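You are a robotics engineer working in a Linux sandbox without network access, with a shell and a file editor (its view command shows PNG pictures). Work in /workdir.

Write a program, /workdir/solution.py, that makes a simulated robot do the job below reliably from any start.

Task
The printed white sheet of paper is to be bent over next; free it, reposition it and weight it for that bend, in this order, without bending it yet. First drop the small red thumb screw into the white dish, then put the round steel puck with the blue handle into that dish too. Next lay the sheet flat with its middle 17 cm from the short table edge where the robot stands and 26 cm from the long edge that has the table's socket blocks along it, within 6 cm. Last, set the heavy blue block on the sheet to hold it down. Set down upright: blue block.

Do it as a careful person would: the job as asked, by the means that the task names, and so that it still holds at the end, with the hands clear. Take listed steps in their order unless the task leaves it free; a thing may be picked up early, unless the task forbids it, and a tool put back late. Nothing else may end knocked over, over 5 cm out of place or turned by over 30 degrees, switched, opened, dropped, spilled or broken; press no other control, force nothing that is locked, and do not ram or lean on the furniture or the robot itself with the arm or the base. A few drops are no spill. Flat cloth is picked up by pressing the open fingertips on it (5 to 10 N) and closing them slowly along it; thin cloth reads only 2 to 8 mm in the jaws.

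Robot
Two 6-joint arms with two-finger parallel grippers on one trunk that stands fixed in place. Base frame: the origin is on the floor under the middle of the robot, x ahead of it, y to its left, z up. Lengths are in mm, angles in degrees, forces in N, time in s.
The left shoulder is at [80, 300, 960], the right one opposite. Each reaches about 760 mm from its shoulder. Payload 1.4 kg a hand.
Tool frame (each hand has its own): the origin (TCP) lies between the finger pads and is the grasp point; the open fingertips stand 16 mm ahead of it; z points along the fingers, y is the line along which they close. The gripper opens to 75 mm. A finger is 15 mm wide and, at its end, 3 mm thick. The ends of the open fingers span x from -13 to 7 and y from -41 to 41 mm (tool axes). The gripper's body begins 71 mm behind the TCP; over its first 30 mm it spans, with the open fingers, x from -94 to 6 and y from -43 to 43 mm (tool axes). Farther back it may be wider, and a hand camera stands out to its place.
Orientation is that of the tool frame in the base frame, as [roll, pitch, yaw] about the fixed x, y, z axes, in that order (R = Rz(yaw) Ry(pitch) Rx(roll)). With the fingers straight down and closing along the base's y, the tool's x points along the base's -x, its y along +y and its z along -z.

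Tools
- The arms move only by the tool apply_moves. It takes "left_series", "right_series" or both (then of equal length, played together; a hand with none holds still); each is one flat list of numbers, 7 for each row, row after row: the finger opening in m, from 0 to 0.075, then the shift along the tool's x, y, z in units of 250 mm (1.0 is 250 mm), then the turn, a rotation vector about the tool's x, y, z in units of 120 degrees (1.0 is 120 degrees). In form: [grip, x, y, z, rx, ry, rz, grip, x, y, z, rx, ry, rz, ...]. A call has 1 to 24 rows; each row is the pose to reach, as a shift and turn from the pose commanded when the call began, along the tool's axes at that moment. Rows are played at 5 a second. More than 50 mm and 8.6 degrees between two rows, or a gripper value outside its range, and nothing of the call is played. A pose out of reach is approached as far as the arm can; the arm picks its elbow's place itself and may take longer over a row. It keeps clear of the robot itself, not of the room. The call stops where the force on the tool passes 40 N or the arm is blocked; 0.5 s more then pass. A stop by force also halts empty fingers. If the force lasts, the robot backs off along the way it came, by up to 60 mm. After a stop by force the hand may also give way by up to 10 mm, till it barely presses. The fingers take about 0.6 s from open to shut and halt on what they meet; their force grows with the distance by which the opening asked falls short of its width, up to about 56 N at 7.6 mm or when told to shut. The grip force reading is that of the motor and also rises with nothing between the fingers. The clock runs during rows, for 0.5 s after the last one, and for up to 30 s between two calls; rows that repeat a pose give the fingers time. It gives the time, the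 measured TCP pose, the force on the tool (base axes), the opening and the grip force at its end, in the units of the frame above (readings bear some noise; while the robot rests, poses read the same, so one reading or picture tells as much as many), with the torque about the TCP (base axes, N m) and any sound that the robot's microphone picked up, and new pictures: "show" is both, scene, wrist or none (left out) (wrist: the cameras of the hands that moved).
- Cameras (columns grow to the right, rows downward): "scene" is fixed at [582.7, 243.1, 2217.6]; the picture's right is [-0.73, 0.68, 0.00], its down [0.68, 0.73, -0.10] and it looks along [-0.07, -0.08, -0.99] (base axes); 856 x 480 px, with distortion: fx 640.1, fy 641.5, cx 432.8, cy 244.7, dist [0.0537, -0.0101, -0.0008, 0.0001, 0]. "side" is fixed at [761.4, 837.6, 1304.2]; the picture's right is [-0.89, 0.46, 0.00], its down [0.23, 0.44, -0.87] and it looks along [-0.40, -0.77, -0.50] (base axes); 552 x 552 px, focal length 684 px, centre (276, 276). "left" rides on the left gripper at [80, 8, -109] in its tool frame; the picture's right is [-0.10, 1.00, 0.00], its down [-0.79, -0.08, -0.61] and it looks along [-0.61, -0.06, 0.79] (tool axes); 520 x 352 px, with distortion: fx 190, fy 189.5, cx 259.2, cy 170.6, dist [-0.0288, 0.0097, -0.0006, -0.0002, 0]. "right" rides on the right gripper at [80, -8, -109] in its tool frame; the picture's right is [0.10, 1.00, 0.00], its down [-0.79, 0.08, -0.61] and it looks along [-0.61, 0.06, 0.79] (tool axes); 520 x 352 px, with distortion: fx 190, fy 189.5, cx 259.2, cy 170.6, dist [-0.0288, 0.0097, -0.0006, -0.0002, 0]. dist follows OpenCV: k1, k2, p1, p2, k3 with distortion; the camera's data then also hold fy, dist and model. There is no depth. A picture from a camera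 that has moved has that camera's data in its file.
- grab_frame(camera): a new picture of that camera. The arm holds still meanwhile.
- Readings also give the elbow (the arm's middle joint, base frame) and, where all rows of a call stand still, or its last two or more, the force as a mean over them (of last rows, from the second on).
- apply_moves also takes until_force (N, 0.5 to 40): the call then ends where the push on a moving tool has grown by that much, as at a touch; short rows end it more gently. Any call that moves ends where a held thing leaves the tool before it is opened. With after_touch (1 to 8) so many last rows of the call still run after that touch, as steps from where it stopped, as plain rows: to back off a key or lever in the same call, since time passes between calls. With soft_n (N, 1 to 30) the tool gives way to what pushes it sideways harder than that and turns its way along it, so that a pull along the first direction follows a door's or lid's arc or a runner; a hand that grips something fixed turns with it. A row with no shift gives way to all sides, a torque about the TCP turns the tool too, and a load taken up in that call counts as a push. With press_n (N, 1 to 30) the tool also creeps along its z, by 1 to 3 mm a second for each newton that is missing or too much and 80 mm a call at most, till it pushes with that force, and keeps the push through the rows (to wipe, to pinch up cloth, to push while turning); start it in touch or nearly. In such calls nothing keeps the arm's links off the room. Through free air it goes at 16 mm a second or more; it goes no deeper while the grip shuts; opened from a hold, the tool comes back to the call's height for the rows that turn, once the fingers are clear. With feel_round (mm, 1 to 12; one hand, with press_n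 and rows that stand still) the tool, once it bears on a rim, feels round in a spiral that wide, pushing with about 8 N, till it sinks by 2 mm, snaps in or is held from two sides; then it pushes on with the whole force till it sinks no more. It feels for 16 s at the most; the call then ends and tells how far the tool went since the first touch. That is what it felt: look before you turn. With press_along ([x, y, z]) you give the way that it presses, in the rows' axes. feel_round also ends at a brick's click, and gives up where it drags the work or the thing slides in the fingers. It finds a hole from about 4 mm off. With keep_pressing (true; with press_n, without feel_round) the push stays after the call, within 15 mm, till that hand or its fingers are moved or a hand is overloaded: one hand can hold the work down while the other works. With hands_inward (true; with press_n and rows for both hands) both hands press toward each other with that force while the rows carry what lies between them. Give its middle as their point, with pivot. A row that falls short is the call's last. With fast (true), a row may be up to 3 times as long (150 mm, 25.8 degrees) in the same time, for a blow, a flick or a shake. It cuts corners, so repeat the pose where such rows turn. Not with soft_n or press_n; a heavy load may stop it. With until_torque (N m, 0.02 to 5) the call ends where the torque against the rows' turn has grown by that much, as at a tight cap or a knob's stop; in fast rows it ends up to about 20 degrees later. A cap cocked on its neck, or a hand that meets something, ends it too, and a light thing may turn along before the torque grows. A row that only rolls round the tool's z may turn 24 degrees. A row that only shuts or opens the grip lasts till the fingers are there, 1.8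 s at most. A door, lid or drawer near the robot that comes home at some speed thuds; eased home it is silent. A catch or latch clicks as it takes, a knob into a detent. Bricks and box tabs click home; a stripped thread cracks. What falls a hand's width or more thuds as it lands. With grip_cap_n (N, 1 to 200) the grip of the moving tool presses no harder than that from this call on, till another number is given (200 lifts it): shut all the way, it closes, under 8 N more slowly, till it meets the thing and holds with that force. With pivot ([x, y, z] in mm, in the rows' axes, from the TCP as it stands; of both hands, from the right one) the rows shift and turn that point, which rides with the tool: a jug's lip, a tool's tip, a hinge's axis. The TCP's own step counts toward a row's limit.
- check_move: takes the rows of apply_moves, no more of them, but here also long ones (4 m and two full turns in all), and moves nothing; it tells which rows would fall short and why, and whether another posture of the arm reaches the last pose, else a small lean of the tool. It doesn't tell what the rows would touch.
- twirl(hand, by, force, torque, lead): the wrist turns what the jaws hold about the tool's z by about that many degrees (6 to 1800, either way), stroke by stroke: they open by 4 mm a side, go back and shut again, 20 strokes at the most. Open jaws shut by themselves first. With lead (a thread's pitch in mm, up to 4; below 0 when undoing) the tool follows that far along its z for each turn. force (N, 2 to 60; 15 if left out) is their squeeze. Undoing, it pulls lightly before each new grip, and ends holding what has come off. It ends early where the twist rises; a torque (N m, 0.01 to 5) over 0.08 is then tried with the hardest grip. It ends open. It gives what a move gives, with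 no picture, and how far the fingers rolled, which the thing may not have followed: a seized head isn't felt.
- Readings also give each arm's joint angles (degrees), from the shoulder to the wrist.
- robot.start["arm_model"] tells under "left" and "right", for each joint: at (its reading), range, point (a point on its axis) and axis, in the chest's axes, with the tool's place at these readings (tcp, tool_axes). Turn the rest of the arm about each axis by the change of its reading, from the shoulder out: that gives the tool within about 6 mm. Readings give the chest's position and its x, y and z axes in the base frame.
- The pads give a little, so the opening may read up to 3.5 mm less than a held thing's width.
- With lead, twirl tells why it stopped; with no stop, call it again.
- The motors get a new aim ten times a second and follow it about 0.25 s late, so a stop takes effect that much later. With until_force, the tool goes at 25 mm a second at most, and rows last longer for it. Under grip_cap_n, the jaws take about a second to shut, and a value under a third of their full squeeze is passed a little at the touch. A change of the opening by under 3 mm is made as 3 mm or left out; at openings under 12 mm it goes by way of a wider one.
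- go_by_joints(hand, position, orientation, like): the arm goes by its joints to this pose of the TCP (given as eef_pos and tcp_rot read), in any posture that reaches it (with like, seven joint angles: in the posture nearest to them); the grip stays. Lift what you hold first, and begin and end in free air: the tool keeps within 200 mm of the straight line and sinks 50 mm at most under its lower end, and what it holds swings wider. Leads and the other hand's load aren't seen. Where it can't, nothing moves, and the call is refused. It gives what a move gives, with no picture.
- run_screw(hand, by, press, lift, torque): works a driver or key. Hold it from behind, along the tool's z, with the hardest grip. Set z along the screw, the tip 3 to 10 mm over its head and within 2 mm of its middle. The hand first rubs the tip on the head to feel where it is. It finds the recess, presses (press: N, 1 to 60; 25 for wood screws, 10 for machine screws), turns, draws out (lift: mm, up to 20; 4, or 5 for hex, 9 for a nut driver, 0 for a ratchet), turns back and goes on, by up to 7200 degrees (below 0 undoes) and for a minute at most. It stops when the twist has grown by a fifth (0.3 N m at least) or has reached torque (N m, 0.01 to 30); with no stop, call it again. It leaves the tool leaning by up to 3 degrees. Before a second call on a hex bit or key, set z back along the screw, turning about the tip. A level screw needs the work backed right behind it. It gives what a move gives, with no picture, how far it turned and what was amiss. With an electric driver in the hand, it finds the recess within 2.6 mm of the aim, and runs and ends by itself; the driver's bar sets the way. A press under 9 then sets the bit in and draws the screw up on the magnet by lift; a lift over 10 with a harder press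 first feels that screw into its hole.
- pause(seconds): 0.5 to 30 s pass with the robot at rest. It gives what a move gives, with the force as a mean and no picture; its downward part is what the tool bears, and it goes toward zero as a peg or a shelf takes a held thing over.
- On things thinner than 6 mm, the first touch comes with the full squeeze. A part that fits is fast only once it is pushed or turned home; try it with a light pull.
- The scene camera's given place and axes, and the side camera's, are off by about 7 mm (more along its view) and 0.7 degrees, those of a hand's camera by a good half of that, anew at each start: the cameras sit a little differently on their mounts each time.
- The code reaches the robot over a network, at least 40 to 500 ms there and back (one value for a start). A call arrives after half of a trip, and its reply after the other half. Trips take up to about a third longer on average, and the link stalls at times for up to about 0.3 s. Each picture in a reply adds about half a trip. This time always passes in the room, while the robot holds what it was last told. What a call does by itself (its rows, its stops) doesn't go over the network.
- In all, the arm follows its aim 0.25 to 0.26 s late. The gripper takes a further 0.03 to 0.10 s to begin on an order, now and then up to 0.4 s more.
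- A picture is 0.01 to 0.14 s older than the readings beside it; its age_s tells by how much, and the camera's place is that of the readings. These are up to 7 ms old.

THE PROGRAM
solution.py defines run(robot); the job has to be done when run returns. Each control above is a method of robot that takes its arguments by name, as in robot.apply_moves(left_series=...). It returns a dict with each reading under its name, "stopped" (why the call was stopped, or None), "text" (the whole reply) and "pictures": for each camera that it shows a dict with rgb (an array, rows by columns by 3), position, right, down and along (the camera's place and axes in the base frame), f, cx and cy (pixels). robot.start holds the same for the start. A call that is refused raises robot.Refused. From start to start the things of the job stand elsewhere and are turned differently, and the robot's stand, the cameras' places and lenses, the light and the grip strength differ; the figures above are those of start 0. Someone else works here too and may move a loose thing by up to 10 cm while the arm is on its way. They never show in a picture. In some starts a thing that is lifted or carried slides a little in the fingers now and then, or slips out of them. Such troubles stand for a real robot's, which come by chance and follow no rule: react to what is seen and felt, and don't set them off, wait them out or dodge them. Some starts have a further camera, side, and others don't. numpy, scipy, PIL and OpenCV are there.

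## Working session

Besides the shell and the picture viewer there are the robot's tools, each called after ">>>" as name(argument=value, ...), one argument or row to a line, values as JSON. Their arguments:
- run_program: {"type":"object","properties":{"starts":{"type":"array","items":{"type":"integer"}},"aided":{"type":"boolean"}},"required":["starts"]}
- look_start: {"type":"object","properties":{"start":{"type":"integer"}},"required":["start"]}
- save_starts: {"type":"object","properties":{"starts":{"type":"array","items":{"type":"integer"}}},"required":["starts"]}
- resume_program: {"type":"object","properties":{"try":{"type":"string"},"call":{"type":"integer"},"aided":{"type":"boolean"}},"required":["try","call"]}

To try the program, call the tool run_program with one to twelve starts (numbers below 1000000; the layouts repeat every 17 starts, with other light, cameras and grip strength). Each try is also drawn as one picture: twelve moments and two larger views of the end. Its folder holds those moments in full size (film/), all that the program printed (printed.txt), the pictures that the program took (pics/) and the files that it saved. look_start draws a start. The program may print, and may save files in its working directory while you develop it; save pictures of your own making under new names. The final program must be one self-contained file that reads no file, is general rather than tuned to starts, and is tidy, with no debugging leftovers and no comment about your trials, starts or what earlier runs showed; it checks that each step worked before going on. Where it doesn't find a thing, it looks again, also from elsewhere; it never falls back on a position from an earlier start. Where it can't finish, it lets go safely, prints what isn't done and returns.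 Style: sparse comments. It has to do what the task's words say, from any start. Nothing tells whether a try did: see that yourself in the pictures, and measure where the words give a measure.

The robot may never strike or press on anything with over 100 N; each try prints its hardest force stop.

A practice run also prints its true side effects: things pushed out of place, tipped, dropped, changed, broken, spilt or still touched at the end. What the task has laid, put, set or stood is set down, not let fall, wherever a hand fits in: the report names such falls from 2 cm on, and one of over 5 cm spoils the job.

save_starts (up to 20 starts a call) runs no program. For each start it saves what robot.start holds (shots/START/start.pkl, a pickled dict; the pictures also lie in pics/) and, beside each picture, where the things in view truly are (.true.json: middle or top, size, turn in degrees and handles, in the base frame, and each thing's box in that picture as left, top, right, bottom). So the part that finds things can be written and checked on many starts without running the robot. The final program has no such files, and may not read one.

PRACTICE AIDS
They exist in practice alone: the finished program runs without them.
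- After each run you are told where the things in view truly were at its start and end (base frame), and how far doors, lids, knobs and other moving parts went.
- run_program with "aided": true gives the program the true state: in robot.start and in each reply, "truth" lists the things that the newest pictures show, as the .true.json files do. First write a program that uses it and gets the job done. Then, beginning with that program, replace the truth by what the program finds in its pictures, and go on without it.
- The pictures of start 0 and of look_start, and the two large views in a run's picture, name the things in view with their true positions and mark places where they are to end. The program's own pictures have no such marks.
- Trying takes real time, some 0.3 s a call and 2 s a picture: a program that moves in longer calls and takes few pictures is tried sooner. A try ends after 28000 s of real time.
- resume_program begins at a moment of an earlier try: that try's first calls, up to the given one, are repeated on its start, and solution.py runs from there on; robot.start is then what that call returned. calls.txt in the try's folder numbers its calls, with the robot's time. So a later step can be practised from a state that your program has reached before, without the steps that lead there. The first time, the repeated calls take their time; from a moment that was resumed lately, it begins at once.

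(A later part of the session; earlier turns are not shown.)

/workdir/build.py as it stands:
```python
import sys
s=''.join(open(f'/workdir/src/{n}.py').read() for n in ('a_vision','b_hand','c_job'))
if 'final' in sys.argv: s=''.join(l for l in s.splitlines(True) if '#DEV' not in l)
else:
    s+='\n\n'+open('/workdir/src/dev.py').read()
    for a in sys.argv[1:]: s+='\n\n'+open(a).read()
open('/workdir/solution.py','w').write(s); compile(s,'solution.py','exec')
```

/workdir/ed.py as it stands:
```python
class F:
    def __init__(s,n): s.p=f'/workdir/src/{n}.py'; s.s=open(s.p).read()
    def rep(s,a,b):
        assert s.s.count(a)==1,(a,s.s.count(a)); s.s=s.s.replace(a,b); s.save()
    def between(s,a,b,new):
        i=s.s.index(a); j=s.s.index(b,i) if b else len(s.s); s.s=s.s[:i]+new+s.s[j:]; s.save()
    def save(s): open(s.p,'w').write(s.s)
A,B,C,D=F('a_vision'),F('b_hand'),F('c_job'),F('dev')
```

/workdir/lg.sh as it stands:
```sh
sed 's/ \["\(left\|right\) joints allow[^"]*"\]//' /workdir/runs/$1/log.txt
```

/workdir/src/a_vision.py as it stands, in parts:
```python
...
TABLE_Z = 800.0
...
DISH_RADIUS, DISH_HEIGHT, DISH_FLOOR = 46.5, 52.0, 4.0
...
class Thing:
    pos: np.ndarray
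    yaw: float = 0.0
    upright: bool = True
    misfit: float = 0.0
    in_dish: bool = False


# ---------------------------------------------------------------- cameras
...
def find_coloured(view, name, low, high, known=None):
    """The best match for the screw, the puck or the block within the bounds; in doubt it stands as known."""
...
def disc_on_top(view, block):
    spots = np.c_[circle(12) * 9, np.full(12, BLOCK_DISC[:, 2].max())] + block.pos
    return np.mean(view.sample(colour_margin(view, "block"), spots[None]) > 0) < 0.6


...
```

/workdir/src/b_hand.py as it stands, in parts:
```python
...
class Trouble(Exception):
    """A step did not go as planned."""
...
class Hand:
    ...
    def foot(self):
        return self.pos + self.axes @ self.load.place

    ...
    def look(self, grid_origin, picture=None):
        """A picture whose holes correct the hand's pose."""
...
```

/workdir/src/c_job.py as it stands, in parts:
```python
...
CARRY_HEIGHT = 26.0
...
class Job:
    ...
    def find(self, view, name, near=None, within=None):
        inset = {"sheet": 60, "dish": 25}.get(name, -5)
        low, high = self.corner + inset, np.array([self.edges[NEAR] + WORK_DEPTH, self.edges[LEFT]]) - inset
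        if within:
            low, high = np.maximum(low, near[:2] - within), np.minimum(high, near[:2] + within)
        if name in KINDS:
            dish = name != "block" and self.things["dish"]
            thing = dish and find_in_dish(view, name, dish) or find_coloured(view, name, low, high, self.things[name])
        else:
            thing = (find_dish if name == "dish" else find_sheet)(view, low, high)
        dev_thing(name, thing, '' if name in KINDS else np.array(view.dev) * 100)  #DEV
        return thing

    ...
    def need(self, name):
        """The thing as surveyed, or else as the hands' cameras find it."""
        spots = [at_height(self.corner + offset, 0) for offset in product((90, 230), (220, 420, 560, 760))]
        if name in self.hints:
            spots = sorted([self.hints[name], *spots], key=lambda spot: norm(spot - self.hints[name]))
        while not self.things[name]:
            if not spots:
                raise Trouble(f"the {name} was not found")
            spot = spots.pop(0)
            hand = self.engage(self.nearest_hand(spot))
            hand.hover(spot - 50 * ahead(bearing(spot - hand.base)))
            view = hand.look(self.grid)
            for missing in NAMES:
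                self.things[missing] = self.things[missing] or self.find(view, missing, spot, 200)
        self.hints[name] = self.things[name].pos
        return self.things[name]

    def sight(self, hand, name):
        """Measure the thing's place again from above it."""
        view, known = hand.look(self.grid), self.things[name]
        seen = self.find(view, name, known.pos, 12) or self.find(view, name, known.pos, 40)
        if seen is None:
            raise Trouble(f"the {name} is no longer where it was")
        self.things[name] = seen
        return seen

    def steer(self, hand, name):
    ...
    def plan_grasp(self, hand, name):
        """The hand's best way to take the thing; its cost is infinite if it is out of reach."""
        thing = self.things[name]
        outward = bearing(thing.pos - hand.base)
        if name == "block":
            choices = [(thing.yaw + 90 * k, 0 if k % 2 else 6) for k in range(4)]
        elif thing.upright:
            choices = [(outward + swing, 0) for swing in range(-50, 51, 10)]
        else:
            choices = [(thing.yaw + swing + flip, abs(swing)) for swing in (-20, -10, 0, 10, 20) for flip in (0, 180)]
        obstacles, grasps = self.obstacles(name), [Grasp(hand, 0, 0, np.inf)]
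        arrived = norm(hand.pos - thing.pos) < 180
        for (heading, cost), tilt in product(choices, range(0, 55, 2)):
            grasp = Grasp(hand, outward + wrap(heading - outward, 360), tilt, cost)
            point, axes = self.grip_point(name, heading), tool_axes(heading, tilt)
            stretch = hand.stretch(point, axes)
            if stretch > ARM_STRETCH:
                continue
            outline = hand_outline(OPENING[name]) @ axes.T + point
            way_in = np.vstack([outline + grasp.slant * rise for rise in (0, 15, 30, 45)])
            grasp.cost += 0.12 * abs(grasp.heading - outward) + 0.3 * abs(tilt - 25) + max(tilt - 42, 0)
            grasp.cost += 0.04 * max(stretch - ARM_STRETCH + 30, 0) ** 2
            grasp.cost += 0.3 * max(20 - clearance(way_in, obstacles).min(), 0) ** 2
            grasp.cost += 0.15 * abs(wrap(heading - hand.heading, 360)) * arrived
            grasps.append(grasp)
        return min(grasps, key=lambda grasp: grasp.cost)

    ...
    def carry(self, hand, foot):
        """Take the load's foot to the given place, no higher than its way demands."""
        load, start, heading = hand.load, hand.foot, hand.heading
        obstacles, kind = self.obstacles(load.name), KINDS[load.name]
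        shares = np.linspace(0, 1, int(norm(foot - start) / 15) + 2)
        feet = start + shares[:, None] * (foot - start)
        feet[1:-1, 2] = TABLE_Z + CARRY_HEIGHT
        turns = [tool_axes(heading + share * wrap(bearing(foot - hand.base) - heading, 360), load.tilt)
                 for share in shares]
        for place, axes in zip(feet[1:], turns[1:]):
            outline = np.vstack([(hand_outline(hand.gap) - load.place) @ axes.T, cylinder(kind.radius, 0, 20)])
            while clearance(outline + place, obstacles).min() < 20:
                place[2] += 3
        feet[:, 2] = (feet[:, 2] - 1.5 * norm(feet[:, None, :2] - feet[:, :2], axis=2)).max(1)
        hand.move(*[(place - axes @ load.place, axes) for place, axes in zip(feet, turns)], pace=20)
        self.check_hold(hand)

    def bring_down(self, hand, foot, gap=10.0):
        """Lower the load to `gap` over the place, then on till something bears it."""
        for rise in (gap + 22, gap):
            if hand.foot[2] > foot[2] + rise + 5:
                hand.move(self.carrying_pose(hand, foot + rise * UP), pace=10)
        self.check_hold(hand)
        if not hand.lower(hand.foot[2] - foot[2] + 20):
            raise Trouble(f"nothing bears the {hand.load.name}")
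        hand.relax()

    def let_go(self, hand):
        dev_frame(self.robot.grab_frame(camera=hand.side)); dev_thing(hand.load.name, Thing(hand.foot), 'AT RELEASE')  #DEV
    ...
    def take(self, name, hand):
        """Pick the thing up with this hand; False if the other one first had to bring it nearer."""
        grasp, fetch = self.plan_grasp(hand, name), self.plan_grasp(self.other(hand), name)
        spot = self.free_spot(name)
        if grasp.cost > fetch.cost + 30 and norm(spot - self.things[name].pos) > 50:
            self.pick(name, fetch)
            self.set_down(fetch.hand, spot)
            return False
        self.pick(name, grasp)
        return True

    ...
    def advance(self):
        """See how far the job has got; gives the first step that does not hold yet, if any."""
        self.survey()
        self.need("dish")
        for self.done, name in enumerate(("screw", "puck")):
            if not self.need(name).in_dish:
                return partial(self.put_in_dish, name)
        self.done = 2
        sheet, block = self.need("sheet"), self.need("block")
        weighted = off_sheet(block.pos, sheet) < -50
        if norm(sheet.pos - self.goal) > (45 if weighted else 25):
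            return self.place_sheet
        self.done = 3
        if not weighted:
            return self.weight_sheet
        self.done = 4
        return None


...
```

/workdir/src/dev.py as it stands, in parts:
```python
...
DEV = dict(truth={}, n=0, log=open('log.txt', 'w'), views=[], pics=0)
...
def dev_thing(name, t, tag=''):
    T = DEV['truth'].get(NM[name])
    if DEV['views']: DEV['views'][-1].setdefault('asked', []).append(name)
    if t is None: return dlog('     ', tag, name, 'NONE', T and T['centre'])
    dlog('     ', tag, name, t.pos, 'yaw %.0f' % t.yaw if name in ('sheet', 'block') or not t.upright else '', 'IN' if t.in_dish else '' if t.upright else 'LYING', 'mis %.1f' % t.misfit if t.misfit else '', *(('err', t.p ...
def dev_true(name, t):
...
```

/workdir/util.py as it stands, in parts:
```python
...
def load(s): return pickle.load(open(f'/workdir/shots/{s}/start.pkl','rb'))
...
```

View /workdir/view/o.png

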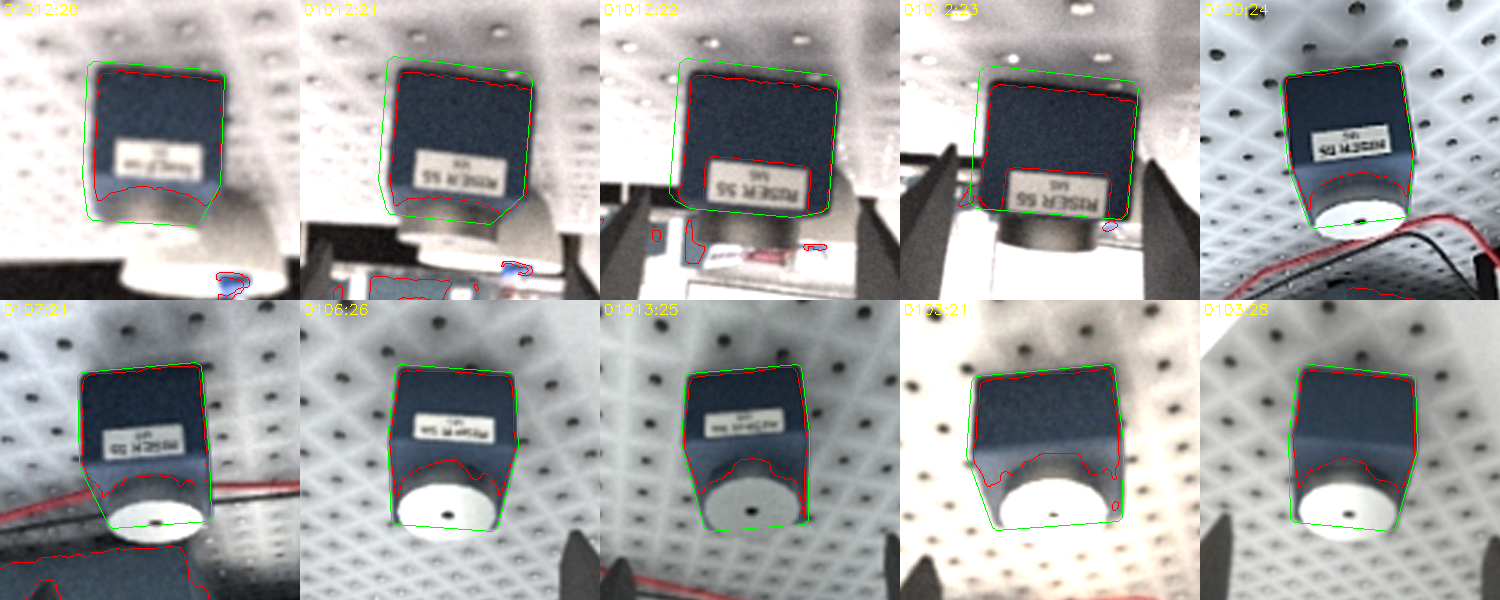

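```bash
cd /workdir && python3 - <<'E'
from ed import *
C.rep('''            choices = [(thing.yaw + 90 * k, 0 if k % 2 else 6) for k in range(4)]
''','''            choices = [(thing.yaw + 90 * k + swing, 2 * abs(swing) if k % 2 else 6 + 4 * abs(swing))
                       for k in range(4) for swing in (-14, -7, 0, 7, 14)]
''')
C.rep('range(0, 55, 2)','range(0, 57, 2)')
C.rep('grasp.cost > fetch.cost + 30','grasp.cost >= fetch.cost + 20')
C.rep('''        view = hand.look(self.grid)
        self.find(view, "sheet", sheet.pos, 120)  #DEV
''','''        seen = self.find(hand.look(self.grid), "sheet", sheet.pos, 120)
        if seen and norm(seen.pos - sheet.pos) > 40:
            raise Trouble("the sheet has moved")
''')
C.rep('''        seen = self.find(view, name, known.pos, 12) or self.find(view, name, known.pos, 40)
        if seen is None:
            raise Trouble(f"the {name} is no longer where it was")
        self.things[name] = seen
        return seen
''','''        self.things[name] = self.find(view, name, known.pos, 15) or self.find(view, name, known.pos, 40)
        if not self.things[name]:
            raise Trouble(f"the {name} is no longer where it was")
        return self.things[name]
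''')
C.rep('''        feet[1:-1, 2] = TABLE_Z + CARRY_HEIGHT
''','''        feet[1:-1, 2] = TABLE_Z + CARRY_HEIGHT + (0 if self.things["dish"] else DISH_HEIGHT)
''')
C.rep('''            raise Trouble(f"nothing bears the {hand.load.name}")
''','''            raise Trouble(f"nothing bears the {hand.load.name}")
        if hand.foot[2] > foot[2] + 38:
            raise Trouble(f"something is in the {hand.load.name}'s way")
''')
A.rep('''    in_dish: bool = False
''','''    in_dish: bool = False
    tipped: bool = False
''')
C.rep('''find_coloured(view, name, low, high, self.things[name])
''','''find_coloured(view, name, low, high, self.things[name])
            if thing and name == "block":
                thing.tipped = not disc_on_top(view, thing)
''')
C.rep('''        self.done = 4
''','''        if block.tipped:
            raise Trouble("the block is not upright")
        self.done = 4
''')
D.rep("'IN' if t.in_dish else","'TIPPED' if t.tipped else 'IN' if t.in_dish else")
E
python3 build.py; grep -h "AT RELEASE" runs/010*/log.txt | cut -c1-110 | awk '{print}' | sort | head -70
```

```text
   AT RELEASE block [466.4 -0.3 799.5] yaw 0 err [2.4 -3.3] z [800. 855.] tilt 0 54.0
   AT RELEASE block [466.8 -1.4 798.8] yaw 0 err [0.8 -4.4] z [800. 855.] tilt 0 -126.0
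   AT RELEASE block [469.1 10.7 802.2] yaw 0 err [2.1 -0.3] z [800. 856.] tilt 1 144.0
   AT RELEASE block [470.1 -2.2 800.5] yaw 0 err [1.1 -1.2] z [800. 856.] tilt 1 -36.0
   AT RELEASE block [470.5 6.5 802.] yaw 0 err [0.5 -3.5] z [800. 855.] tilt 0 145.0
   AT RELEASE block [470.5 8.1 801.9] yaw 0 err [2.5 0.1] z [800. 855.] tilt 0 144.0
   AT RELEASE block [471.6 7.9 802.7] yaw 0 err [1.6 -4.1] z [800. 856.] tilt 1 145.0
   AT RELEASE block [471.8 8.7 802.1] yaw 0 err [2.8 -5.3] z [800. 856.] tilt 1 -125.0
   AT RELEASE block [514.5 10.2 808.2] yaw 0 err [0.5 -1.8] z [800. 856.] tilt 1 58.0
   AT RELEASE block [552.5 -183.3 797.7] yaw 0 err [2.5 -0.3] z [800. 855.] tilt 0 102.0
   AT RELEASE block [553.3 -185.5 793.5] yaw 0 err [7.3 -0.5] z [800. 857.] tilt 1 -78.0
   AT RELEASE block [558.2 -182.8 799.6] yaw 0 err [2.2 0.2] z [800. 855.] tilt 0 103.0
   AT RELEASE block [560.7 -234.9 801.3] yaw 0 err [2.7 -1.9] z [800. 856.] tilt 1 8.0
   AT RELEASE block [562. -239.9 799.5] yaw 0 err [1. 0.1] z [800. 855.] tilt 0 -174.0
   AT RELEASE block [566.3 -188.9 800.1] yaw 0 err [3.3 -0.9] z [800. 855.] tilt 0 102.0
   AT RELEASE block [566.4 -190.8 799.] yaw 0 err [2.4 1.2] z [800. 856.] tilt 1 101.0
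   AT RELEASE block [566.7 -181.9 798.5] yaw 0 err [0.7 -0.9] z [800. 855.] tilt 0 -168.0
   AT RELEASE block [570.7 -232.5 799.2] yaw 0 err [2.7 0.5] z [800. 856.] tilt 1 -83.0
   AT RELEASE block [607.6 -190.2 800.] yaw 0 err [1.6 -0.2] z [800. 856.] tilt 1 11.0
   AT RELEASE puck [417.4 216.8 809.4] err [1.4 -2.2] z [813. 864.] tilt 1
   AT RELEASE puck [421.5 300.9 809.6] err [-0.5 -0.1] z [813. 864.] tilt 1
   AT RELEASE puck [431.5 299.4 811.8] err [2.5 -1.6] z [813. 864.] tilt 1
   AT RELEASE puck [432.3 237. 807.2] err [3.3 -2.] z [810. 862.] tilt 3
   AT RELEASE puck [434.4 307.2 810.5] err [1.4 -1.8] z [812. 864.] tilt 2
   AT RELEASE puck [435.2 202.4 813.1] err [-0.8 0.4] z [813. 864.] tilt 1
   AT RELEASE puck [435.2 344.1 810.] err [4.2 1.1] z [811. 861.] tilt 0
   AT RELEASE puck [453.4 311.9 810.8] err [2.4 -1.1] z [812. 864.] tilt 2
   AT RELEASE puck [476.5 5.1 797.9] err [-4.5 7.1] z [800. 852.] tilt 3
   AT RELEASE puck [481.1 299.5 818.4] err [3.1 0.5] z [812. 864.] tilt 2
   AT RELEASE puck [484.6 259. 818.4] err [0.6 -5.] z [813. 864.] tilt 2
   AT RELEASE puck [498.5 334.6 812.8] err [2.5 -1.4] z [813. 864.] tilt 2
   AT RELEASE screw [441.6 215.7 802.8] err [0.6 -1.3] z [804. 832.] tilt 1
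   AT RELEASE screw [447.9 300.9 802.7] err [1.9 -1.1] z [804. 832.] tilt 0
   AT RELEASE screw [454.8 300.2 803.4] err [0.8 -1.8] z [804. 832.] tilt 1
   AT RELEASE screw [456.2 231.3 803.3] err [3.2 -3.7] z [804. 832.] tilt 1
   AT RELEASE screw [457.4 310.7 803.1] err [2.4 -1.3] z [804. 833.] tilt 2
   AT RELEASE screw [457.7 345.3 804.5] err [1.7 -0.7] z [804. 832.] tilt 0
   AT RELEASE screw [461.2 197.4 805.5] err [1.2 -2.6] z [804. 833.] tilt 1
   AT RELEASE screw [475.7 312.7 803.5] err [2.7 -1.3] z [804. 832.] tilt 0
   AT RELEASE screw [502.7 264.4 803.8] err [1.7 -4.6] z [804. 832.] tilt 1
   AT RELEASE screw [504.6 297.6 803.4] err [1.6 -0.4] z [804. 832.] tilt 0
   AT RELEASE screw [521.8 337.7 803.7] err [1.8 -1.3] z [804. 832.] tilt 0
   AT RELEASE screw [588.3 339.7 805.7] err [2.3 -2.3] z [804. 832.] tilt 0
```

>>> run_program(
  starts=[0,11,14,15,16,17,18,19,20,21,22,23],
  aided=true,
)

```text
start 0: the program ran to its end; ended at 273 s after 154 calls; force stops 0; side effects: none; picture: runs/011_start0/film.png
truly, at the start (base frame, mm): thumb screw middle [463.0, 78.0, 814.0], turned 105.0 degrees; porcelain dish middle [439.0, 344.0, 826.0], turned 111.0 degrees; polishing puck middle [645.0, 142.0, 825.0], turned -9.0 degrees; data sheet middle [550.0, 50.0, 800.0], its own corners [[478.0, -117.0, 800.0], [684.0, -73.0, 800.0], [622.0, 217.0, 800.0], [416.0, 173.0, 800.0]], 100% lying open; riser block middle [635.0, 388.0, 827.0], turned -130.0 degrees
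truly, at the end (base frame, mm): thumb screw middle [461.0, 347.0, 818.0], turned 140.0 degrees; porcelain dish middle [444.0, 344.0, 826.0], turned 111.0 degrees; polishing puck middle [431.0, 344.0, 834.0], turned 15.0 degrees; data sheet middle [562.0, -140.0, 800.0], its own corners [[490.0, -308.0, 800.0], [696.0, -263.0, 800.0], [633.0, 27.0, 800.0], [428.0, -17.0, 800.0]], 100% lying open; riser block middle [562.0, -135.0, 828.0], turned -163.0 degrees
truly, parts that move: first detector console power switch turns from -7 (shut) to 7 (open) degrees: -7 at the start, -7 to -7 on the way, -7 at the end; first detector console store button slides from 0 (shut) to 3 (open) mm: -0 at the start, -0 to -0 on the way, -0 at the end; first detector console clear button slides from 0 (shut) to 3 (open) mm: -0 at the start, -0 to -0 on the way, -0 at the end; first detector console lamp knob turns from 0 (shut) to 220 (open) degrees: 0 at the start, 0 to 0 on the way, 0 at the end; first detector console bias knob turns from 0 (shut) to 165 (open) degrees: 0 at the start, 0 to 0 on the way, 0 at the end; first detector console sensor knob turns from 0 (shut) to 165 (open) degrees: 0 at the start, 0 to 0 on the way, 0 at the end
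The job is done.

start 11: the program ran to its end; ended at 362 s after 189 calls; force stops 0; side effects: none; picture: runs/011_start11/film.png
truly, at the start (base frame, mm): thumb screw middle [532.0, -21.0, 814.0], turned 150.0 degrees; porcelain dish middle [567.0, 338.0, 826.0], turned -175.0 degrees; polishing puck middle [576.0, -131.0, 825.0], turned 28.0 degrees; data sheet middle [600.0, 0.0, 800.0], its own corners [[528.0, -167.0, 800.0], [734.0, -123.0, 800.0], [672.0, 167.0, 800.0], [466.0, 123.0, 800.0]], 100% lying open; riser block middle [669.0, 287.0, 827.0], turned -95.0 degrees
truly, at the end (base frame, mm): thumb screw middle [580.0, 354.0, 820.0], turned 165.0 degrees; porcelain dish middle [569.0, 338.0, 826.0], turned -176.0 degrees; polishing puck middle [567.0, 325.0, 836.0], turned 63.0 degrees; data sheet middle [608.0, -189.0, 800.0], its own corners [[541.0, -358.0, 800.0], [745.0, -308.0, 800.0], [674.0, -20.0, 800.0], [470.0, -70.0, 800.0]], 100% lying open; riser block middle [669.0, 287.0, 827.0], turned -95.0 degrees
truly, parts that move: first detector console power switch turns from -7 (shut) to 7 (open) degrees: -7 at the start, -7 to -7 on the way, -7 at the end; first detector console store button slides from 0 (shut) to 3 (open) mm: -0 at the start, -0 to -0 on the way, -0 at the end; first detector console clear button slides from 0 (shut) to 3 (open) mm: -0 at the start, -0 to -0 on the way, -0 at the end; first detector console bias knob turns from 0 (shut) to 165 (open) degrees: 0 at the start, 0 to 0 on the way, 0 at the end; first detector console sensor knob turns from 0 (shut) to 165 (open) degrees: 0 at the start, 0 to 0 on the way, 0 at the end; first detector console lamp knob turns from 0 (shut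) to 220 (open) degrees: 0 at the start, 0 to 0 on the way, 0 at the end
Trouble: the left arm stopped: stopped in row 4 (left hand): the held thing left the tool; the commanded pose is now the measured one
Trouble: the puck is not in the fingers
Trouble: the puck is not in the fingers
Trouble: the block has moved
Trouble: the block has moved
Trouble: the block has moved
Trouble: the block has moved
Trouble: the block has moved
Not done: set the block upright on the sheet

start 14: the program ran to its end; ended at 219 s after 131 calls; force stops 0; side effects: none; picture: runs/011_start14/film.png
truly, at the start (base frame, mm): thumb screw middle [523.0, 104.0, 814.0], turned -172.0 degrees; porcelain dish middle [451.0, 286.0, 826.0], turned 173.0 degrees; polishing puck middle [596.0, 18.0, 825.0], turned 40.0 degrees; data sheet middle [550.0, 0.0, 800.0], its own corners [[478.0, -167.0, 800.0], [684.0, -123.0, 800.0], [622.0, 167.0, 800.0], [416.0, 123.0, 800.0]], 100% lying open; riser block middle [552.0, 341.0, 827.0], turned -104.0 degrees
truly, at the end (base frame, mm): thumb screw middle [480.0, 283.0, 819.0], turned -156.0 degrees; porcelain dish middle [461.0, 285.0, 826.0], turned 175.0 degrees; polishing puck middle [449.0, 285.0, 835.0], turned 68.0 degrees; data sheet middle [562.0, -183.0, 800.0], its own corners [[488.0, -349.0, 800.0], [694.0, -308.0, 800.0], [637.0, -17.0, 800.0], [431.0, -57.0, 800.0]], 100% lying open; riser block middle [559.0, -182.0, 828.0], turned 102.0 degrees
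truly, parts that move: first detector console power switch turns from -7 (shut) to 7 (open) degrees: -7 at the start, -7 to -7 on the way, -7 at the end; first detector console store button slides from 0 (shut) to 3 (open) mm: -0 at the start, -0 to -0 on the way, -0 at the end; first detector console lamp knob turns from 0 (shut) to 220 (open) degrees: 0 at the start, 0 to 0 on the way, 0 at the end; first detector console clear button slides from 0 (shut) to 3 (open) mm: -0 at the start, -0 to -0 on the way, -0 at the end; first detector console bias knob turns from 0 (shut) to 165 (open) degrees: 0 at the start, 0 to 0 on the way, 0 at the end; first detector console sensor knob turns from 0 (shut) to 165 (open) degrees: 0 at the start, 0 to 0 on the way, 0 at the end
The job is done.

start 15: the program ran to its end; ended at 234 s after 137 calls; force stops 0; side effects: none; picture: runs/011_start15/film.png
truly, at the start (base frame, mm): thumb screw middle [566.0, 83.0, 814.0], turned -133.0 degrees; porcelain dish middle [466.0, 339.0, 826.0], turned -179.0 degrees; polishing puck middle [528.0, 147.0, 825.0], turned -124.0 degrees; data sheet middle [550.0, 0.0, 800.0], its own corners [[478.0, -167.0, 800.0], [684.0, -123.0, 800.0], [622.0, 167.0, 801.0], [416.0, 123.0, 800.0]], 100% lying open; riser block middle [637.0, 226.0, 827.0], turned -150.0 degrees
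truly, at the end (base frame, mm): thumb screw middle [486.0, 341.0, 818.0], turned -88.0 degrees; porcelain dish middle [470.0, 339.0, 826.0], turned -179.0 degrees; polishing puck middle [456.0, 336.0, 834.0], turned -101.0 degrees; data sheet middle [564.0, -189.0, 800.0], its own corners [[493.0, -356.0, 800.0], [698.0, -312.0, 800.0], [635.0, -22.0, 800.0], [430.0, -66.0, 800.0]], 100% lying open; riser block middle [565.0, -187.0, 827.0], turned -168.0 degrees
truly, parts that move: first detector console power switch turns from -7 (shut) to 7 (open) degrees: -7 at the start, -7 to -7 on the way, -7 at the end; first detector console store button slides from 0 (shut) to 3 (open) mm: -0 at the start, -0 to -0 on the way, -0 at the end; first detector console lamp knob turns from 0 (shut) to 220 (open) degrees: 0 at the start, 0 to 0 on the way, 0 at the end; first detector console clear button slides from 0 (shut) to 3 (open) mm: -0 at the start, -0 to -0 on the way, -0 at the end; first detector console bias knob turns from 0 (shut) to 165 (open) degrees: 0 at the start, 0 to 0 on the way, 0 at the end; first detector console sensor knob turns from 0 (shut) to 165 (open) degrees: 0 at the start, 0 to 0 on the way, 0 at the end
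The job is done.

start 16: the program ran to its end; ended at 235 s after 141 calls; force stops 0; side effects: dye dish was pushed out of place; picture: runs/011_start16/film.png
truly, at the start (base frame, mm): thumb screw middle [542.0, 95.0, 814.0], turned 149.0 degrees; porcelain dish middle [522.0, 242.0, 826.0], turned -171.0 degrees; polishing puck middle [661.0, 3.0, 825.0], turned 99.0 degrees; data sheet middle [550.0, 0.0, 800.0], its own corners [[478.0, -167.0, 800.0], [684.0, -123.0, 800.0], [622.0, 167.0, 801.0], [416.0, 123.0, 800.0]], 100% lying open; riser block middle [670.0, 297.0, 827.0], turned 91.0 degrees
truly, at the end (base frame, mm): thumb screw middle [645.0, 33.0, 818.0], turned -165.0 degrees; porcelain dish middle [653.0, 18.0, 826.0], turned -167.0 degrees; polishing puck middle [656.0, 4.0, 834.0], turned 108.0 degrees; data sheet middle [564.0, -188.0, 800.0], its own corners [[410.0, -285.0, 800.0], [604.0, -365.0, 800.0], [718.0, -91.0, 800.0], [524.0, -10.0, 800.0]], 100% lying open; riser block middle [560.0, -188.0, 828.0], turned 13.0 degrees
truly, parts that move: first detector console power switch turns from -7 (shut) to 7 (open) degrees: -7 at the start, -7 to -7 on the way, -7 at the end; first detector console store button slides from 0 (shut) to 3 (open) mm: -0 at the start, -0 to -0 on the way, -0 at the end; first detector console lamp knob turns from 0 (shut) to 220 (open) degrees: 0 at the start, 0 to 0 on the way, 0 at the end; first detector console clear button slides from 0 (shut) to 3 (open) mm: -0 at the start, -0 to -0 on the way, -0 at the end; first detector console bias knob turns from 0 (shut) to 165 (open) degrees: 0 at the start, 0 to 0 on the way, 0 at the end; first detector console sensor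 knob turns from 0 (shut) to 165 (open) degrees: 0 at the start, 0 to 0 on the way, 0 at the end
Trouble: something is in the puck's way
The job is done.

start 17: the program ran to its end; ended at 220 s after 142 calls; force stops 0; side effects: none; picture: runs/011_start17/film.png
truly, at the start (base frame, mm): thumb screw middle [463.0, 78.0, 814.0], turned 105.0 degrees; porcelain dish middle [439.0, 344.0, 826.0], turned 111.0 degrees; polishing puck middle [645.0, 142.0, 825.0], turned -9.0 degrees; data sheet middle [550.0, 50.0, 800.0], its own corners [[478.0, -117.0, 800.0], [684.0, -73.0, 800.0], [622.0, 217.0, 800.0], [416.0, 173.0, 800.0]], 100% lying open; riser block middle [635.0, 388.0, 827.0], turned -130.0 degrees
truly, at the end (base frame, mm): thumb screw middle [461.0, 346.0, 818.0], turned 140.0 degrees; porcelain dish middle [445.0, 344.0, 826.0], turned 111.0 degrees; polishing puck middle [431.0, 345.0, 834.0], turned 14.0 degrees; data sheet middle [561.0, -137.0, 800.0], its own corners [[488.0, -304.0, 800.0], [694.0, -261.0, 800.0], [633.0, 29.0, 800.0], [428.0, -13.0, 800.0]], 100% lying open; riser block middle [558.0, -136.0, 828.0], turned -162.0 degrees
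truly, parts that move: first detector console power switch turns from -7 (shut) to 7 (open) degrees: -7 at the start, -7 to -7 on the way, -7 at the end; first detector console store button slides from 0 (shut) to 3 (open) mm: -0 at the start, -0 to -0 on the way, -0 at the end; first detector console clear button slides from 0 (shut) to 3 (open) mm: -0 at the start, -0 to -0 on the way, -0 at the end; first detector console lamp knob turns from 0 (shut) to 220 (open) degrees: 0 at the start, 0 to 0 on the way, 0 at the end; first detector console bias knob turns from 0 (shut) to 165 (open) degrees: 0 at the start, 0 to 0 on the way, 0 at the end; first detector console sensor knob turns from 0 (shut) to 165 (open) degrees: 0 at the start, 0 to 0 on the way, 0 at the end
The job is done.

start 18: the program ran to its end; ended at 225 s after 140 calls; force stops 0; side effects: none; picture: runs/011_start18/film.png
truly, at the start (base frame, mm): thumb screw middle [489.0, 77.0, 814.0], turned 8.0 degrees; porcelain dish middle [430.0, 302.0, 826.0], turned -140.0 degrees; polishing puck middle [567.0, 132.0, 825.0], turned -113.0 degrees; data sheet middle [550.0, 0.0, 800.0], its own corners [[478.0, -167.0, 800.0], [684.0, -123.0, 800.0], [622.0, 167.0, 801.0], [416.0, 123.0, 800.0]], 100% lying open; riser block middle [557.0, 285.0, 827.0], turned 169.0 degrees
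truly, at the end (base frame, mm): thumb screw middle [453.0, 306.0, 818.0], turned 23.0 degrees; porcelain dish middle [437.0, 302.0, 826.0], turned -140.0 degrees; polishing puck middle [424.0, 298.0, 834.0], turned -97.0 degrees; data sheet middle [561.0, -185.0, 800.0], its own corners [[495.0, -355.0, 800.0], [699.0, -305.0, 800.0], [628.0, -16.0, 800.0], [424.0, -66.0, 800.0]], 100% lying open; riser block middle [560.0, -183.0, 828.0], turned 102.0 degrees
truly, parts that move: first detector console power switch turns from -7 (shut) to 7 (open) degrees: -7 at the start, -7 to -7 on the way, -7 at the end; first detector console store button slides from 0 (shut) to 3 (open) mm: -0 at the start, -0 to -0 on the way, -0 at the end; first detector console clear button slides from 0 (shut) to 3 (open) mm: -0 at the start, -0 to -0 on the way, -0 at the end; first detector console lamp knob turns from 0 (shut) to 220 (open) degrees: 0 at the start, 0 to 0 on the way, 0 at the end; first detector console bias knob turns from 0 (shut) to 165 (open) degrees: 0 at the start, 0 to 0 on the way, 0 at the end; first detector console sensor knob turns from 0 (shut) to 165 (open) degrees: 0 at the start, 0 to 0 on the way, 0 at the end
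The job is done.

start 19: the program ran to its end; ended at 224 s after 132 calls; force stops 0; side effects: none; picture: runs/011_start19/film.png
truly, at the start (base frame, mm): thumb screw middle [619.0, 55.0, 814.0], turned -113.0 degrees; porcelain dish middle [434.0, 310.0, 826.0], turned -83.0 degrees; polishing puck middle [548.0, -17.0, 825.0], turned 107.0 degrees; data sheet middle [550.0, 0.0, 800.0], its own corners [[478.0, -167.0, 800.0], [684.0, -123.0, 800.0], [622.0, 167.0, 800.0], [416.0, 123.0, 800.0]], 100% lying open; riser block middle [627.0, 351.0, 827.0], turned 159.0 degrees
truly, at the end (base frame, mm): thumb screw middle [466.0, 313.0, 818.0], turned -89.0 degrees; porcelain dish middle [449.0, 311.0, 826.0], turned -85.0 degrees; polishing puck middle [435.0, 310.0, 834.0], turned 142.0 degrees; data sheet middle [562.0, -183.0, 800.0], its own corners [[483.0, -347.0, 800.0], [691.0, -313.0, 800.0], [641.0, -20.0, 800.0], [434.0, -54.0, 800.0]], 100% lying open; riser block middle [559.0, -182.0, 828.0], turned 102.0 degrees
truly, parts that move: first detector console power switch turns from -7 (shut) to 7 (open) degrees: -7 at the start, -7 to -7 on the way, -7 at the end; first detector console store button slides from 0 (shut) to 3 (open) mm: -0 at the start, -0 to -0 on the way, -0 at the end; first detector console lamp knob turns from 0 (shut) to 220 (open) degrees: 0 at the start, 0 to 0 on the way, 0 at the end; first detector console clear button slides from 0 (shut) to 3 (open) mm: -0 at the start, -0 to -0 on the way, -0 at the end; first detector console bias knob turns from 0 (shut) to 165 (open) degrees: 0 at the start, 0 to 0 on the way, 0 at the end; first detector console sensor knob turns from 0 (shut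) to 165 (open) degrees: 0 at the start, 0 to 0 on the way, 0 at the end
The job is done.

start 20: the program ran to its end; ended at 262 s after 132 calls; force stops 0; side effects: none; picture: runs/011_start20/film.png
truly, at the start (base frame, mm): thumb screw middle [527.0, 130.0, 814.0], turned -163.0 degrees; porcelain dish middle [425.0, 219.0, 826.0], turned -86.0 degrees; polishing puck middle [492.0, -61.0, 825.0], turned 49.0 degrees; data sheet middle [550.0, 0.0, 800.0], its own corners [[478.0, -167.0, 800.0], [684.0, -123.0, 800.0], [622.0, 167.0, 801.0], [416.0, 123.0, 800.0]], 100% lying open; riser block middle [581.0, 303.0, 827.0], turned 166.0 degrees
truly, at the end (base frame, mm): thumb screw middle [444.0, 217.0, 818.0], turned -161.0 degrees; porcelain dish middle [427.0, 219.0, 826.0], turned -86.0 degrees; polishing puck middle [414.0, 221.0, 834.0], turned 77.0 degrees; data sheet middle [560.0, -188.0, 800.0], its own corners [[492.0, -356.0, 800.0], [697.0, -308.0, 800.0], [628.0, -19.0, 800.0], [424.0, -67.0, 800.0]], 100% lying open; riser block middle [558.0, -188.0, 828.0], turned 102.0 degrees
truly, parts that move: first detector console clear button slides from 0 (shut) to 3 (open) mm: -0 at the start, -0 to -0 on the way, -0 at the end; first detector console power switch turns from -7 (shut) to 7 (open) degrees: -7 at the start, -7 to -7 on the way, -7 at the end; first detector console store button slides from 0 (shut) to 3 (open) mm: -0 at the start, -0 to -0 on the way, -0 at the end; first detector console lamp knob turns from 0 (shut) to 220 (open) degrees: 0 at the start, 0 to 0 on the way, 0 at the end
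The job is done.

start 21: the program ran to its end; ended at 242 s after 134 calls; force stops 0; side effects: none; picture: runs/011_start21/film.png
truly, at the start (base frame, mm): thumb screw middle [476.0, -46.0, 814.0], turned 128.0 degrees; porcelain dish middle [463.0, 220.0, 826.0], turned -177.0 degrees; polishing puck middle [534.0, 51.0, 825.0], turned 4.0 degrees; data sheet middle [550.0, -50.0, 800.0], its own corners [[478.0, -217.0, 800.0], [684.0, -173.0, 800.0], [622.0, 117.0, 801.0], [416.0, 73.0, 800.0]], 100% lying open; riser block middle [636.0, 267.0, 827.0], turned 124.0 degrees
truly, at the end (base frame, mm): thumb screw middle [484.0, 217.0, 820.0], turned 155.0 degrees; porcelain dish middle [465.0, 219.0, 826.0], turned -177.0 degrees; polishing puck middle [452.0, 217.0, 835.0], turned 19.0 degrees; data sheet middle [567.0, -234.0, 800.0], its own corners [[493.0, -400.0, 800.0], [699.0, -360.0, 800.0], [642.0, -69.0, 800.0], [436.0, -109.0, 800.0]], 100% lying open; riser block middle [564.0, -231.0, 828.0], turned 97.0 degrees
truly, parts that move: first detector console store button slides from 0 (shut) to 3 (open) mm: -0 at the start, -0 to -0 on the way, -0 at the end; first detector console power switch turns from -7 (shut) to 7 (open) degrees: -7 at the start, -7 to -7 on the way, -7 at the end; first detector console clear button slides from 0 (shut) to 3 (open) mm: -0 at the start, -0 to -0 on the way, -0 at the end; first detector console lamp knob turns from 0 (shut) to 220 (open) degrees: 0 at the start, 0 to 0 on the way, 0 at the end; first detector console bias knob turns from 0 (shut) to 165 (open) degrees: 0 at the start, 0 to 0 on the way, 0 at the end; first detector console sensor knob turns from 0 (shut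) to 165 (open) degrees: 0 at the start, 0 to 0 on the way, 0 at the end
The job is done.

start 22: the program ran to its end; ended at 280 s after 177 calls; force stops 0; side effects: none; picture: runs/011_start22/film.png
truly, at the start (base frame, mm): thumb screw middle [596.0, 94.0, 814.0], turned 32.0 degrees; porcelain dish middle [493.0, 258.0, 826.0], turned 92.0 degrees; polishing puck middle [686.0, -95.0, 825.0], turned 73.0 degrees; data sheet middle [600.0, 0.0, 800.0], its own corners [[528.0, -167.0, 800.0], [734.0, -123.0, 800.0], [672.0, 167.0, 801.0], [466.0, 123.0, 800.0]], 100% lying open; riser block middle [713.0, 319.0, 827.0], turned 163.0 degrees
truly, at the end (base frame, mm): thumb screw middle [512.0, 259.0, 818.0], turned 47.0 degrees; porcelain dish middle [495.0, 258.0, 826.0], turned 92.0 degrees; polishing puck middle [481.0, 258.0, 834.0], turned 113.0 degrees; data sheet middle [606.0, -189.0, 800.0], its own corners [[477.0, -317.0, 800.0], [684.0, -354.0, 800.0], [736.0, -61.0, 800.0], [529.0, -25.0, 800.0]], 100% lying open; riser block middle [607.0, -186.0, 828.0], turned 101.0 degrees
truly, parts that move: first detector console power switch turns from -7 (shut) to 7 (open) degrees: -7 at the start, -7 to -7 on the way, -7 at the end; first detector console store button slides from 0 (shut) to 3 (open) mm: -0 at the start, -0 to -0 on the way, -0 at the end; first detector console lamp knob turns from 0 (shut) to 220 (open) degrees: 0 at the start, 0 to 0 on the way, 0 at the end; first detector console clear button slides from 0 (shut) to 3 (open) mm: -0 at the start, -0 to -0 on the way, -0 at the end; first detector console bias knob turns from 0 (shut) to 165 (open) degrees: 0 at the start, 0 to 0 on the way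, 0 at the end; first detector console sensor knob turns from 0 (shut) to 165 (open) degrees: 0 at the start, 0 to 0 on the way, 0 at the end
The job is done.

start 23: the program ran to its end; ended at 264 s after 157 calls; force stops 0; side effects: none; picture: runs/011_start23/film.png
truly, at the start (base frame, mm): thumb screw middle [532.0, 105.0, 814.0], turned 48.0 degrees; porcelain dish middle [436.0, 301.0, 826.0], turned -172.0 degrees; polishing puck middle [467.0, -42.0, 825.0], turned -129.0 degrees; data sheet middle [550.0, -50.0, 800.0], its own corners [[478.0, -217.0, 800.0], [684.0, -173.0, 800.0], [622.0, 117.0, 801.0], [416.0, 73.0, 800.0]], 100% lying open; riser block middle [629.0, 291.0, 827.0], turned -19.0 degrees
truly, at the end (base frame, mm): thumb screw middle [453.0, 302.0, 818.0], turned 70.0 degrees; porcelain dish middle [436.0, 301.0, 826.0], turned -172.0 degrees; polishing puck middle [423.0, 301.0, 834.0], turned -91.0 degrees; data sheet middle [556.0, -235.0, 800.0], its own corners [[453.0, -385.0, 800.0], [663.0, -383.0, 800.0], [659.0, -86.0, 800.0], [449.0, -88.0, 800.0]], 100% lying open; riser block middle [557.0, -235.0, 828.0], turned -83.0 degrees
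truly, parts that move: first detector console power switch turns from -7 (shut) to 7 (open) degrees: -7 at the start, -7 to -7 on the way, -7 at the end; first detector console store button slides from 0 (shut) to 3 (open) mm: -0 at the start, -0 to -0 on the way, -0 at the end; first detector console lamp knob turns from 0 (shut) to 220 (open) degrees: 0 at the start, 0 to 0 on the way, 0 at the end; first detector console clear button slides from 0 (shut) to 3 (open) mm: -0 at the start, -0 to -0 on the way, -0 at the end; first detector console bias knob turns from 0 (shut) to 165 (open) degrees: 0 at the start, 0 to 0 on the way, 0 at the end; first detector console sensor knob turns from 0 (shut) to 165 (open) degrees: 0 at the start, 0 to 0 on the way, 0 at the end
Trouble: the block has moved
The job is done.
```

```bash
cd /workdir && ./lg.sh 011_start16 | cut -c1-150 | grep -B16 -A26 TROUBLE | cut -c1-140
```

```text
45 l t68 dp [6.3 -1.7 -10.] pos [652.3 9. 834.8] lag [2.5 -1.1 16.3] 1.0 tilt 50.1 Fz 0.2 g 50.0 el 54
   rise 0 miss [0.1 -0. -0.4] plan -26 50 16
46 l t71 dp [0. 0. 0.] pos [652.2 8.5 835.8] lag [-0.1 -0.5 1.] 0.7 tilt 50.0 Fz 1.3 g 21.2 el 53
47 l t73 dp [12.3 -6.2 25.5] pos [657.4 6.8 842.4] lag [-7.2 4. -17.9] 2.4 tilt 51.3 Fz -1.1 g 21.1 el 52
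48 l t75 dp [-5.2 1.7 19.4] pos [654.3 8.4 853.6] lag [-5. 3.8 -26.1] 2.3 tilt 50.1 Fz -3.3 g 20.9 el 51
49 l t76 dp [-2.1 0.1 8.2] pos [651.5 7.7 859.3] lag [-5.7 3.1 -28.6] 2.5 tilt 49.8 Fz -3.2 g 20.9 el 51
50 l t80 dp [-159. 240. 51.5] pos [493.3 243.4 922.6] lag [-3.9 -0.7 -16.1] 2.0 tilt 50.5 Fz -2.8 g 20.9 el 124
51 look p15 (25, 128) no err [1.4 2.2 -0.6 1.2 0.2 -1.] innov [0. 0. 0. 0. 0. 0.] m 4
   [38.5 0.] dish [527.9 243.8 851.] err [4.9 1.8] z [800. 852.] tilt 0
52 l t82 dp [16.1 1. -24.7] pos [504.1 244.9 899.6] lag [-9.2 -0. -14.3] 2.0 tilt 50.0 Fz -0.4 g 20.9 el 123
53 l t84 dp [5.3 -0.7 -19.8] pos [514. 243.6 885.3] lag [-4.7 -0.7 -8.8] 1.2 tilt 50.9 Fz 1.7 g 20.9 el 123
54 l t86 dp [-4.6 0.6 -27.5] pos [524.3 242.4 879.3] lag [10. -2.5 12.8] 3.4 tilt 54.5 Fz 4.0 g 20.9 el 125
55 l t87 dp [0. 0. -5.] pos [527.3 242.3 879.1] lag [13. -2.6 17.6] 4.4 tilt 55.5 Fz 6.0 g 20.9 el 126
56 l t88 dp [-1.5 0.1 -5.] pos [528.5 242.5 878.6] lag [15.7 -2.5 22.1] 5.5 tilt 55.6 Fz 6.2 g 20.9 el 125
57 l t89 dp [-2.1 -0. -5.] pos [530.2 241.8 878.1] lag [19.5 -3.1 26.6] 6.9 tilt 55.9 Fz 7.7 g 20.9 el 125
58 l t90 dp [-3. 0.3 -5.] pos [532. 242. 878.] lag [24.3 -3.2 31.5] 8.0 tilt 55.6 Fz 8.4 g 20.9 el 124
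TROUBLE something is in the puck's way
59 l t94 dp [122.8 -225.3 -16.2] pos [656.4 26.7 872.5] lag [25.3 6.2 41.2] 7.8 tilt 49.2 Fz 5.4 g 20.8 el 50
60 l t96 dp [-4.1 -17.1 -26.7] pos [658.5 9.7 854.1] lag [31.3 6.3 49.6] 8.7 tilt 50.9 Fz 6.6 g 20.8 el 50
61 l t97 dp [0. 0. -5.] pos [659.3 9. 853.8] lag [32.1 5.6 54.3] 8.9 tilt 51.2 Fz 9.4 g 20.8 el 50
62 l t98 dp [-0.4 0.4 -5.] pos [661.5 6.6 852.3] lag [34.7 2.9 57.8] 9.8 tilt 51.9 Fz 8.6 g 20.9 el 50
63 l t99 dp [-1.5 1.5 -5.] pos [662.6 5.9 852.3] lag [37.3 0.6 62.8] 10.8 tilt 52.1 Fz 7.6 g 20.8 el 49
64 l t100 dp [-2.1 1.9 -5.] pos [663.6 4.6 851.8] lag [40.4 -2.5 67.3] 11.8 tilt 51.9 Fz 8.5 g 20.8 el 48
65 l t103 dp [40.3 -3.4 67.3] pos [667.3 4.5 855.1] lag [3.7 0.8 3.3] 1.4 tilt 53.3 Fz 2.0 g 20.8 el 49
   AT RELEASE puck [675. 0.8 819.7] err [12. -5.2] z [796. 875.] tilt 45
67 l t106 dp [0. 0. 0.] pos [667.9 5.2 855.7] lag [4.3 1.5 4.] 1.6 tilt 53.4 Fz -0.8 g 36.8 el 49
68 l t108 dp [-14.5 7. 66.9] pos [647.5 13.3 896.8] lag [-1.4 2.5 -21.9] 1.4 tilt 50.6 Fz -2.1 g 36.8 el 51
69 l t113 dp [-369.1 547.2 43.2] pos [278.2 553.1 956.4] lag [2. -3.6 16.1] 0.7 tilt 16.9 Fz -2.7 g 36.8 el 102
70 SCENE p17 443
   83.745605 sheet [538.8 -116.9 800.] yaw -24 err [-1.2 1.1] z 0 tilt None
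   [55.3 35.1] dish [651.8 17.8 851.] err [-1.2 -0.2] z [800. 852.] tilt 0
   screw [643.9 34.8 809.5] IN err [-1.1 1.8] z [804. 832.] tilt 1
   puck [658.9 2. 834.5] IN err [2.9 -3.] z [802. 868.] tilt 20
   block [671.9 298.6 822.] yaw 92 mis 0.6 err [1.9 1.6] z [800. 855.] tilt 0 91.0
71 r t118 dp [217.6 376.5 -14.8] pos [497.5 -187.5 925.5] lag [2.4 -3.9 0.9] 0.7 tilt 16.9 Fz 2.5 g 75.0 el 69
72 look p18 (110, 383) OK err [-0.7 0.8 1.4 -0.1 -0.6 2.3] innov [0.8 -0.4 -0.5 -0.4 0.1 -0.1] m 4
   80.16834 sheet [539.6 -118.2 800.] yaw -24 err [-0.4 -0.2] z 0 tilt None
73 r t122 dp [50.3 11.9 -67.9] pos [548.6 -174.2 858.8] lag [2. -2.3 2.5] 0.6 tilt 15.7 Fz 0.0 g 50.0 el 54
74 r t124 dp [0.1 -1.8 -31.8] pos [550.4 -175.4 829.4] lag [3.6 -1.6 4.9] 0.9 tilt 16.5 Fz 1.3 g 50.0 el 60
75 r t125 dp [0. 0. -5.] pos [551.2 -174.8 826.4] lag [0.8 0.5 2.] 1.1 tilt 16.8 Fz 1.7 g 50.0 el 60
76 r t126 dp [-0.4 -0.3 -5.] pos [550.5 -175.1 821.5] lag [0.4 0.5 2.1] 1.3 tilt 16.7 Fz 1.0 g 50.0 el 61
77 r t127 dp [-0. -0.1 -5.] pos [550.5 -174.8 819.2] lag [0.4 0.9 4.8] 1.3 tilt 16.5 Fz 2.7 g 50.0 el 61
78 r t128 dp [-0. -0.3 -5.] pos [552. -174.1 818.4] lag [2. 1.8 9.] 1.5 tilt 16.7 Fz 3.1 g 50.0 el 60
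```

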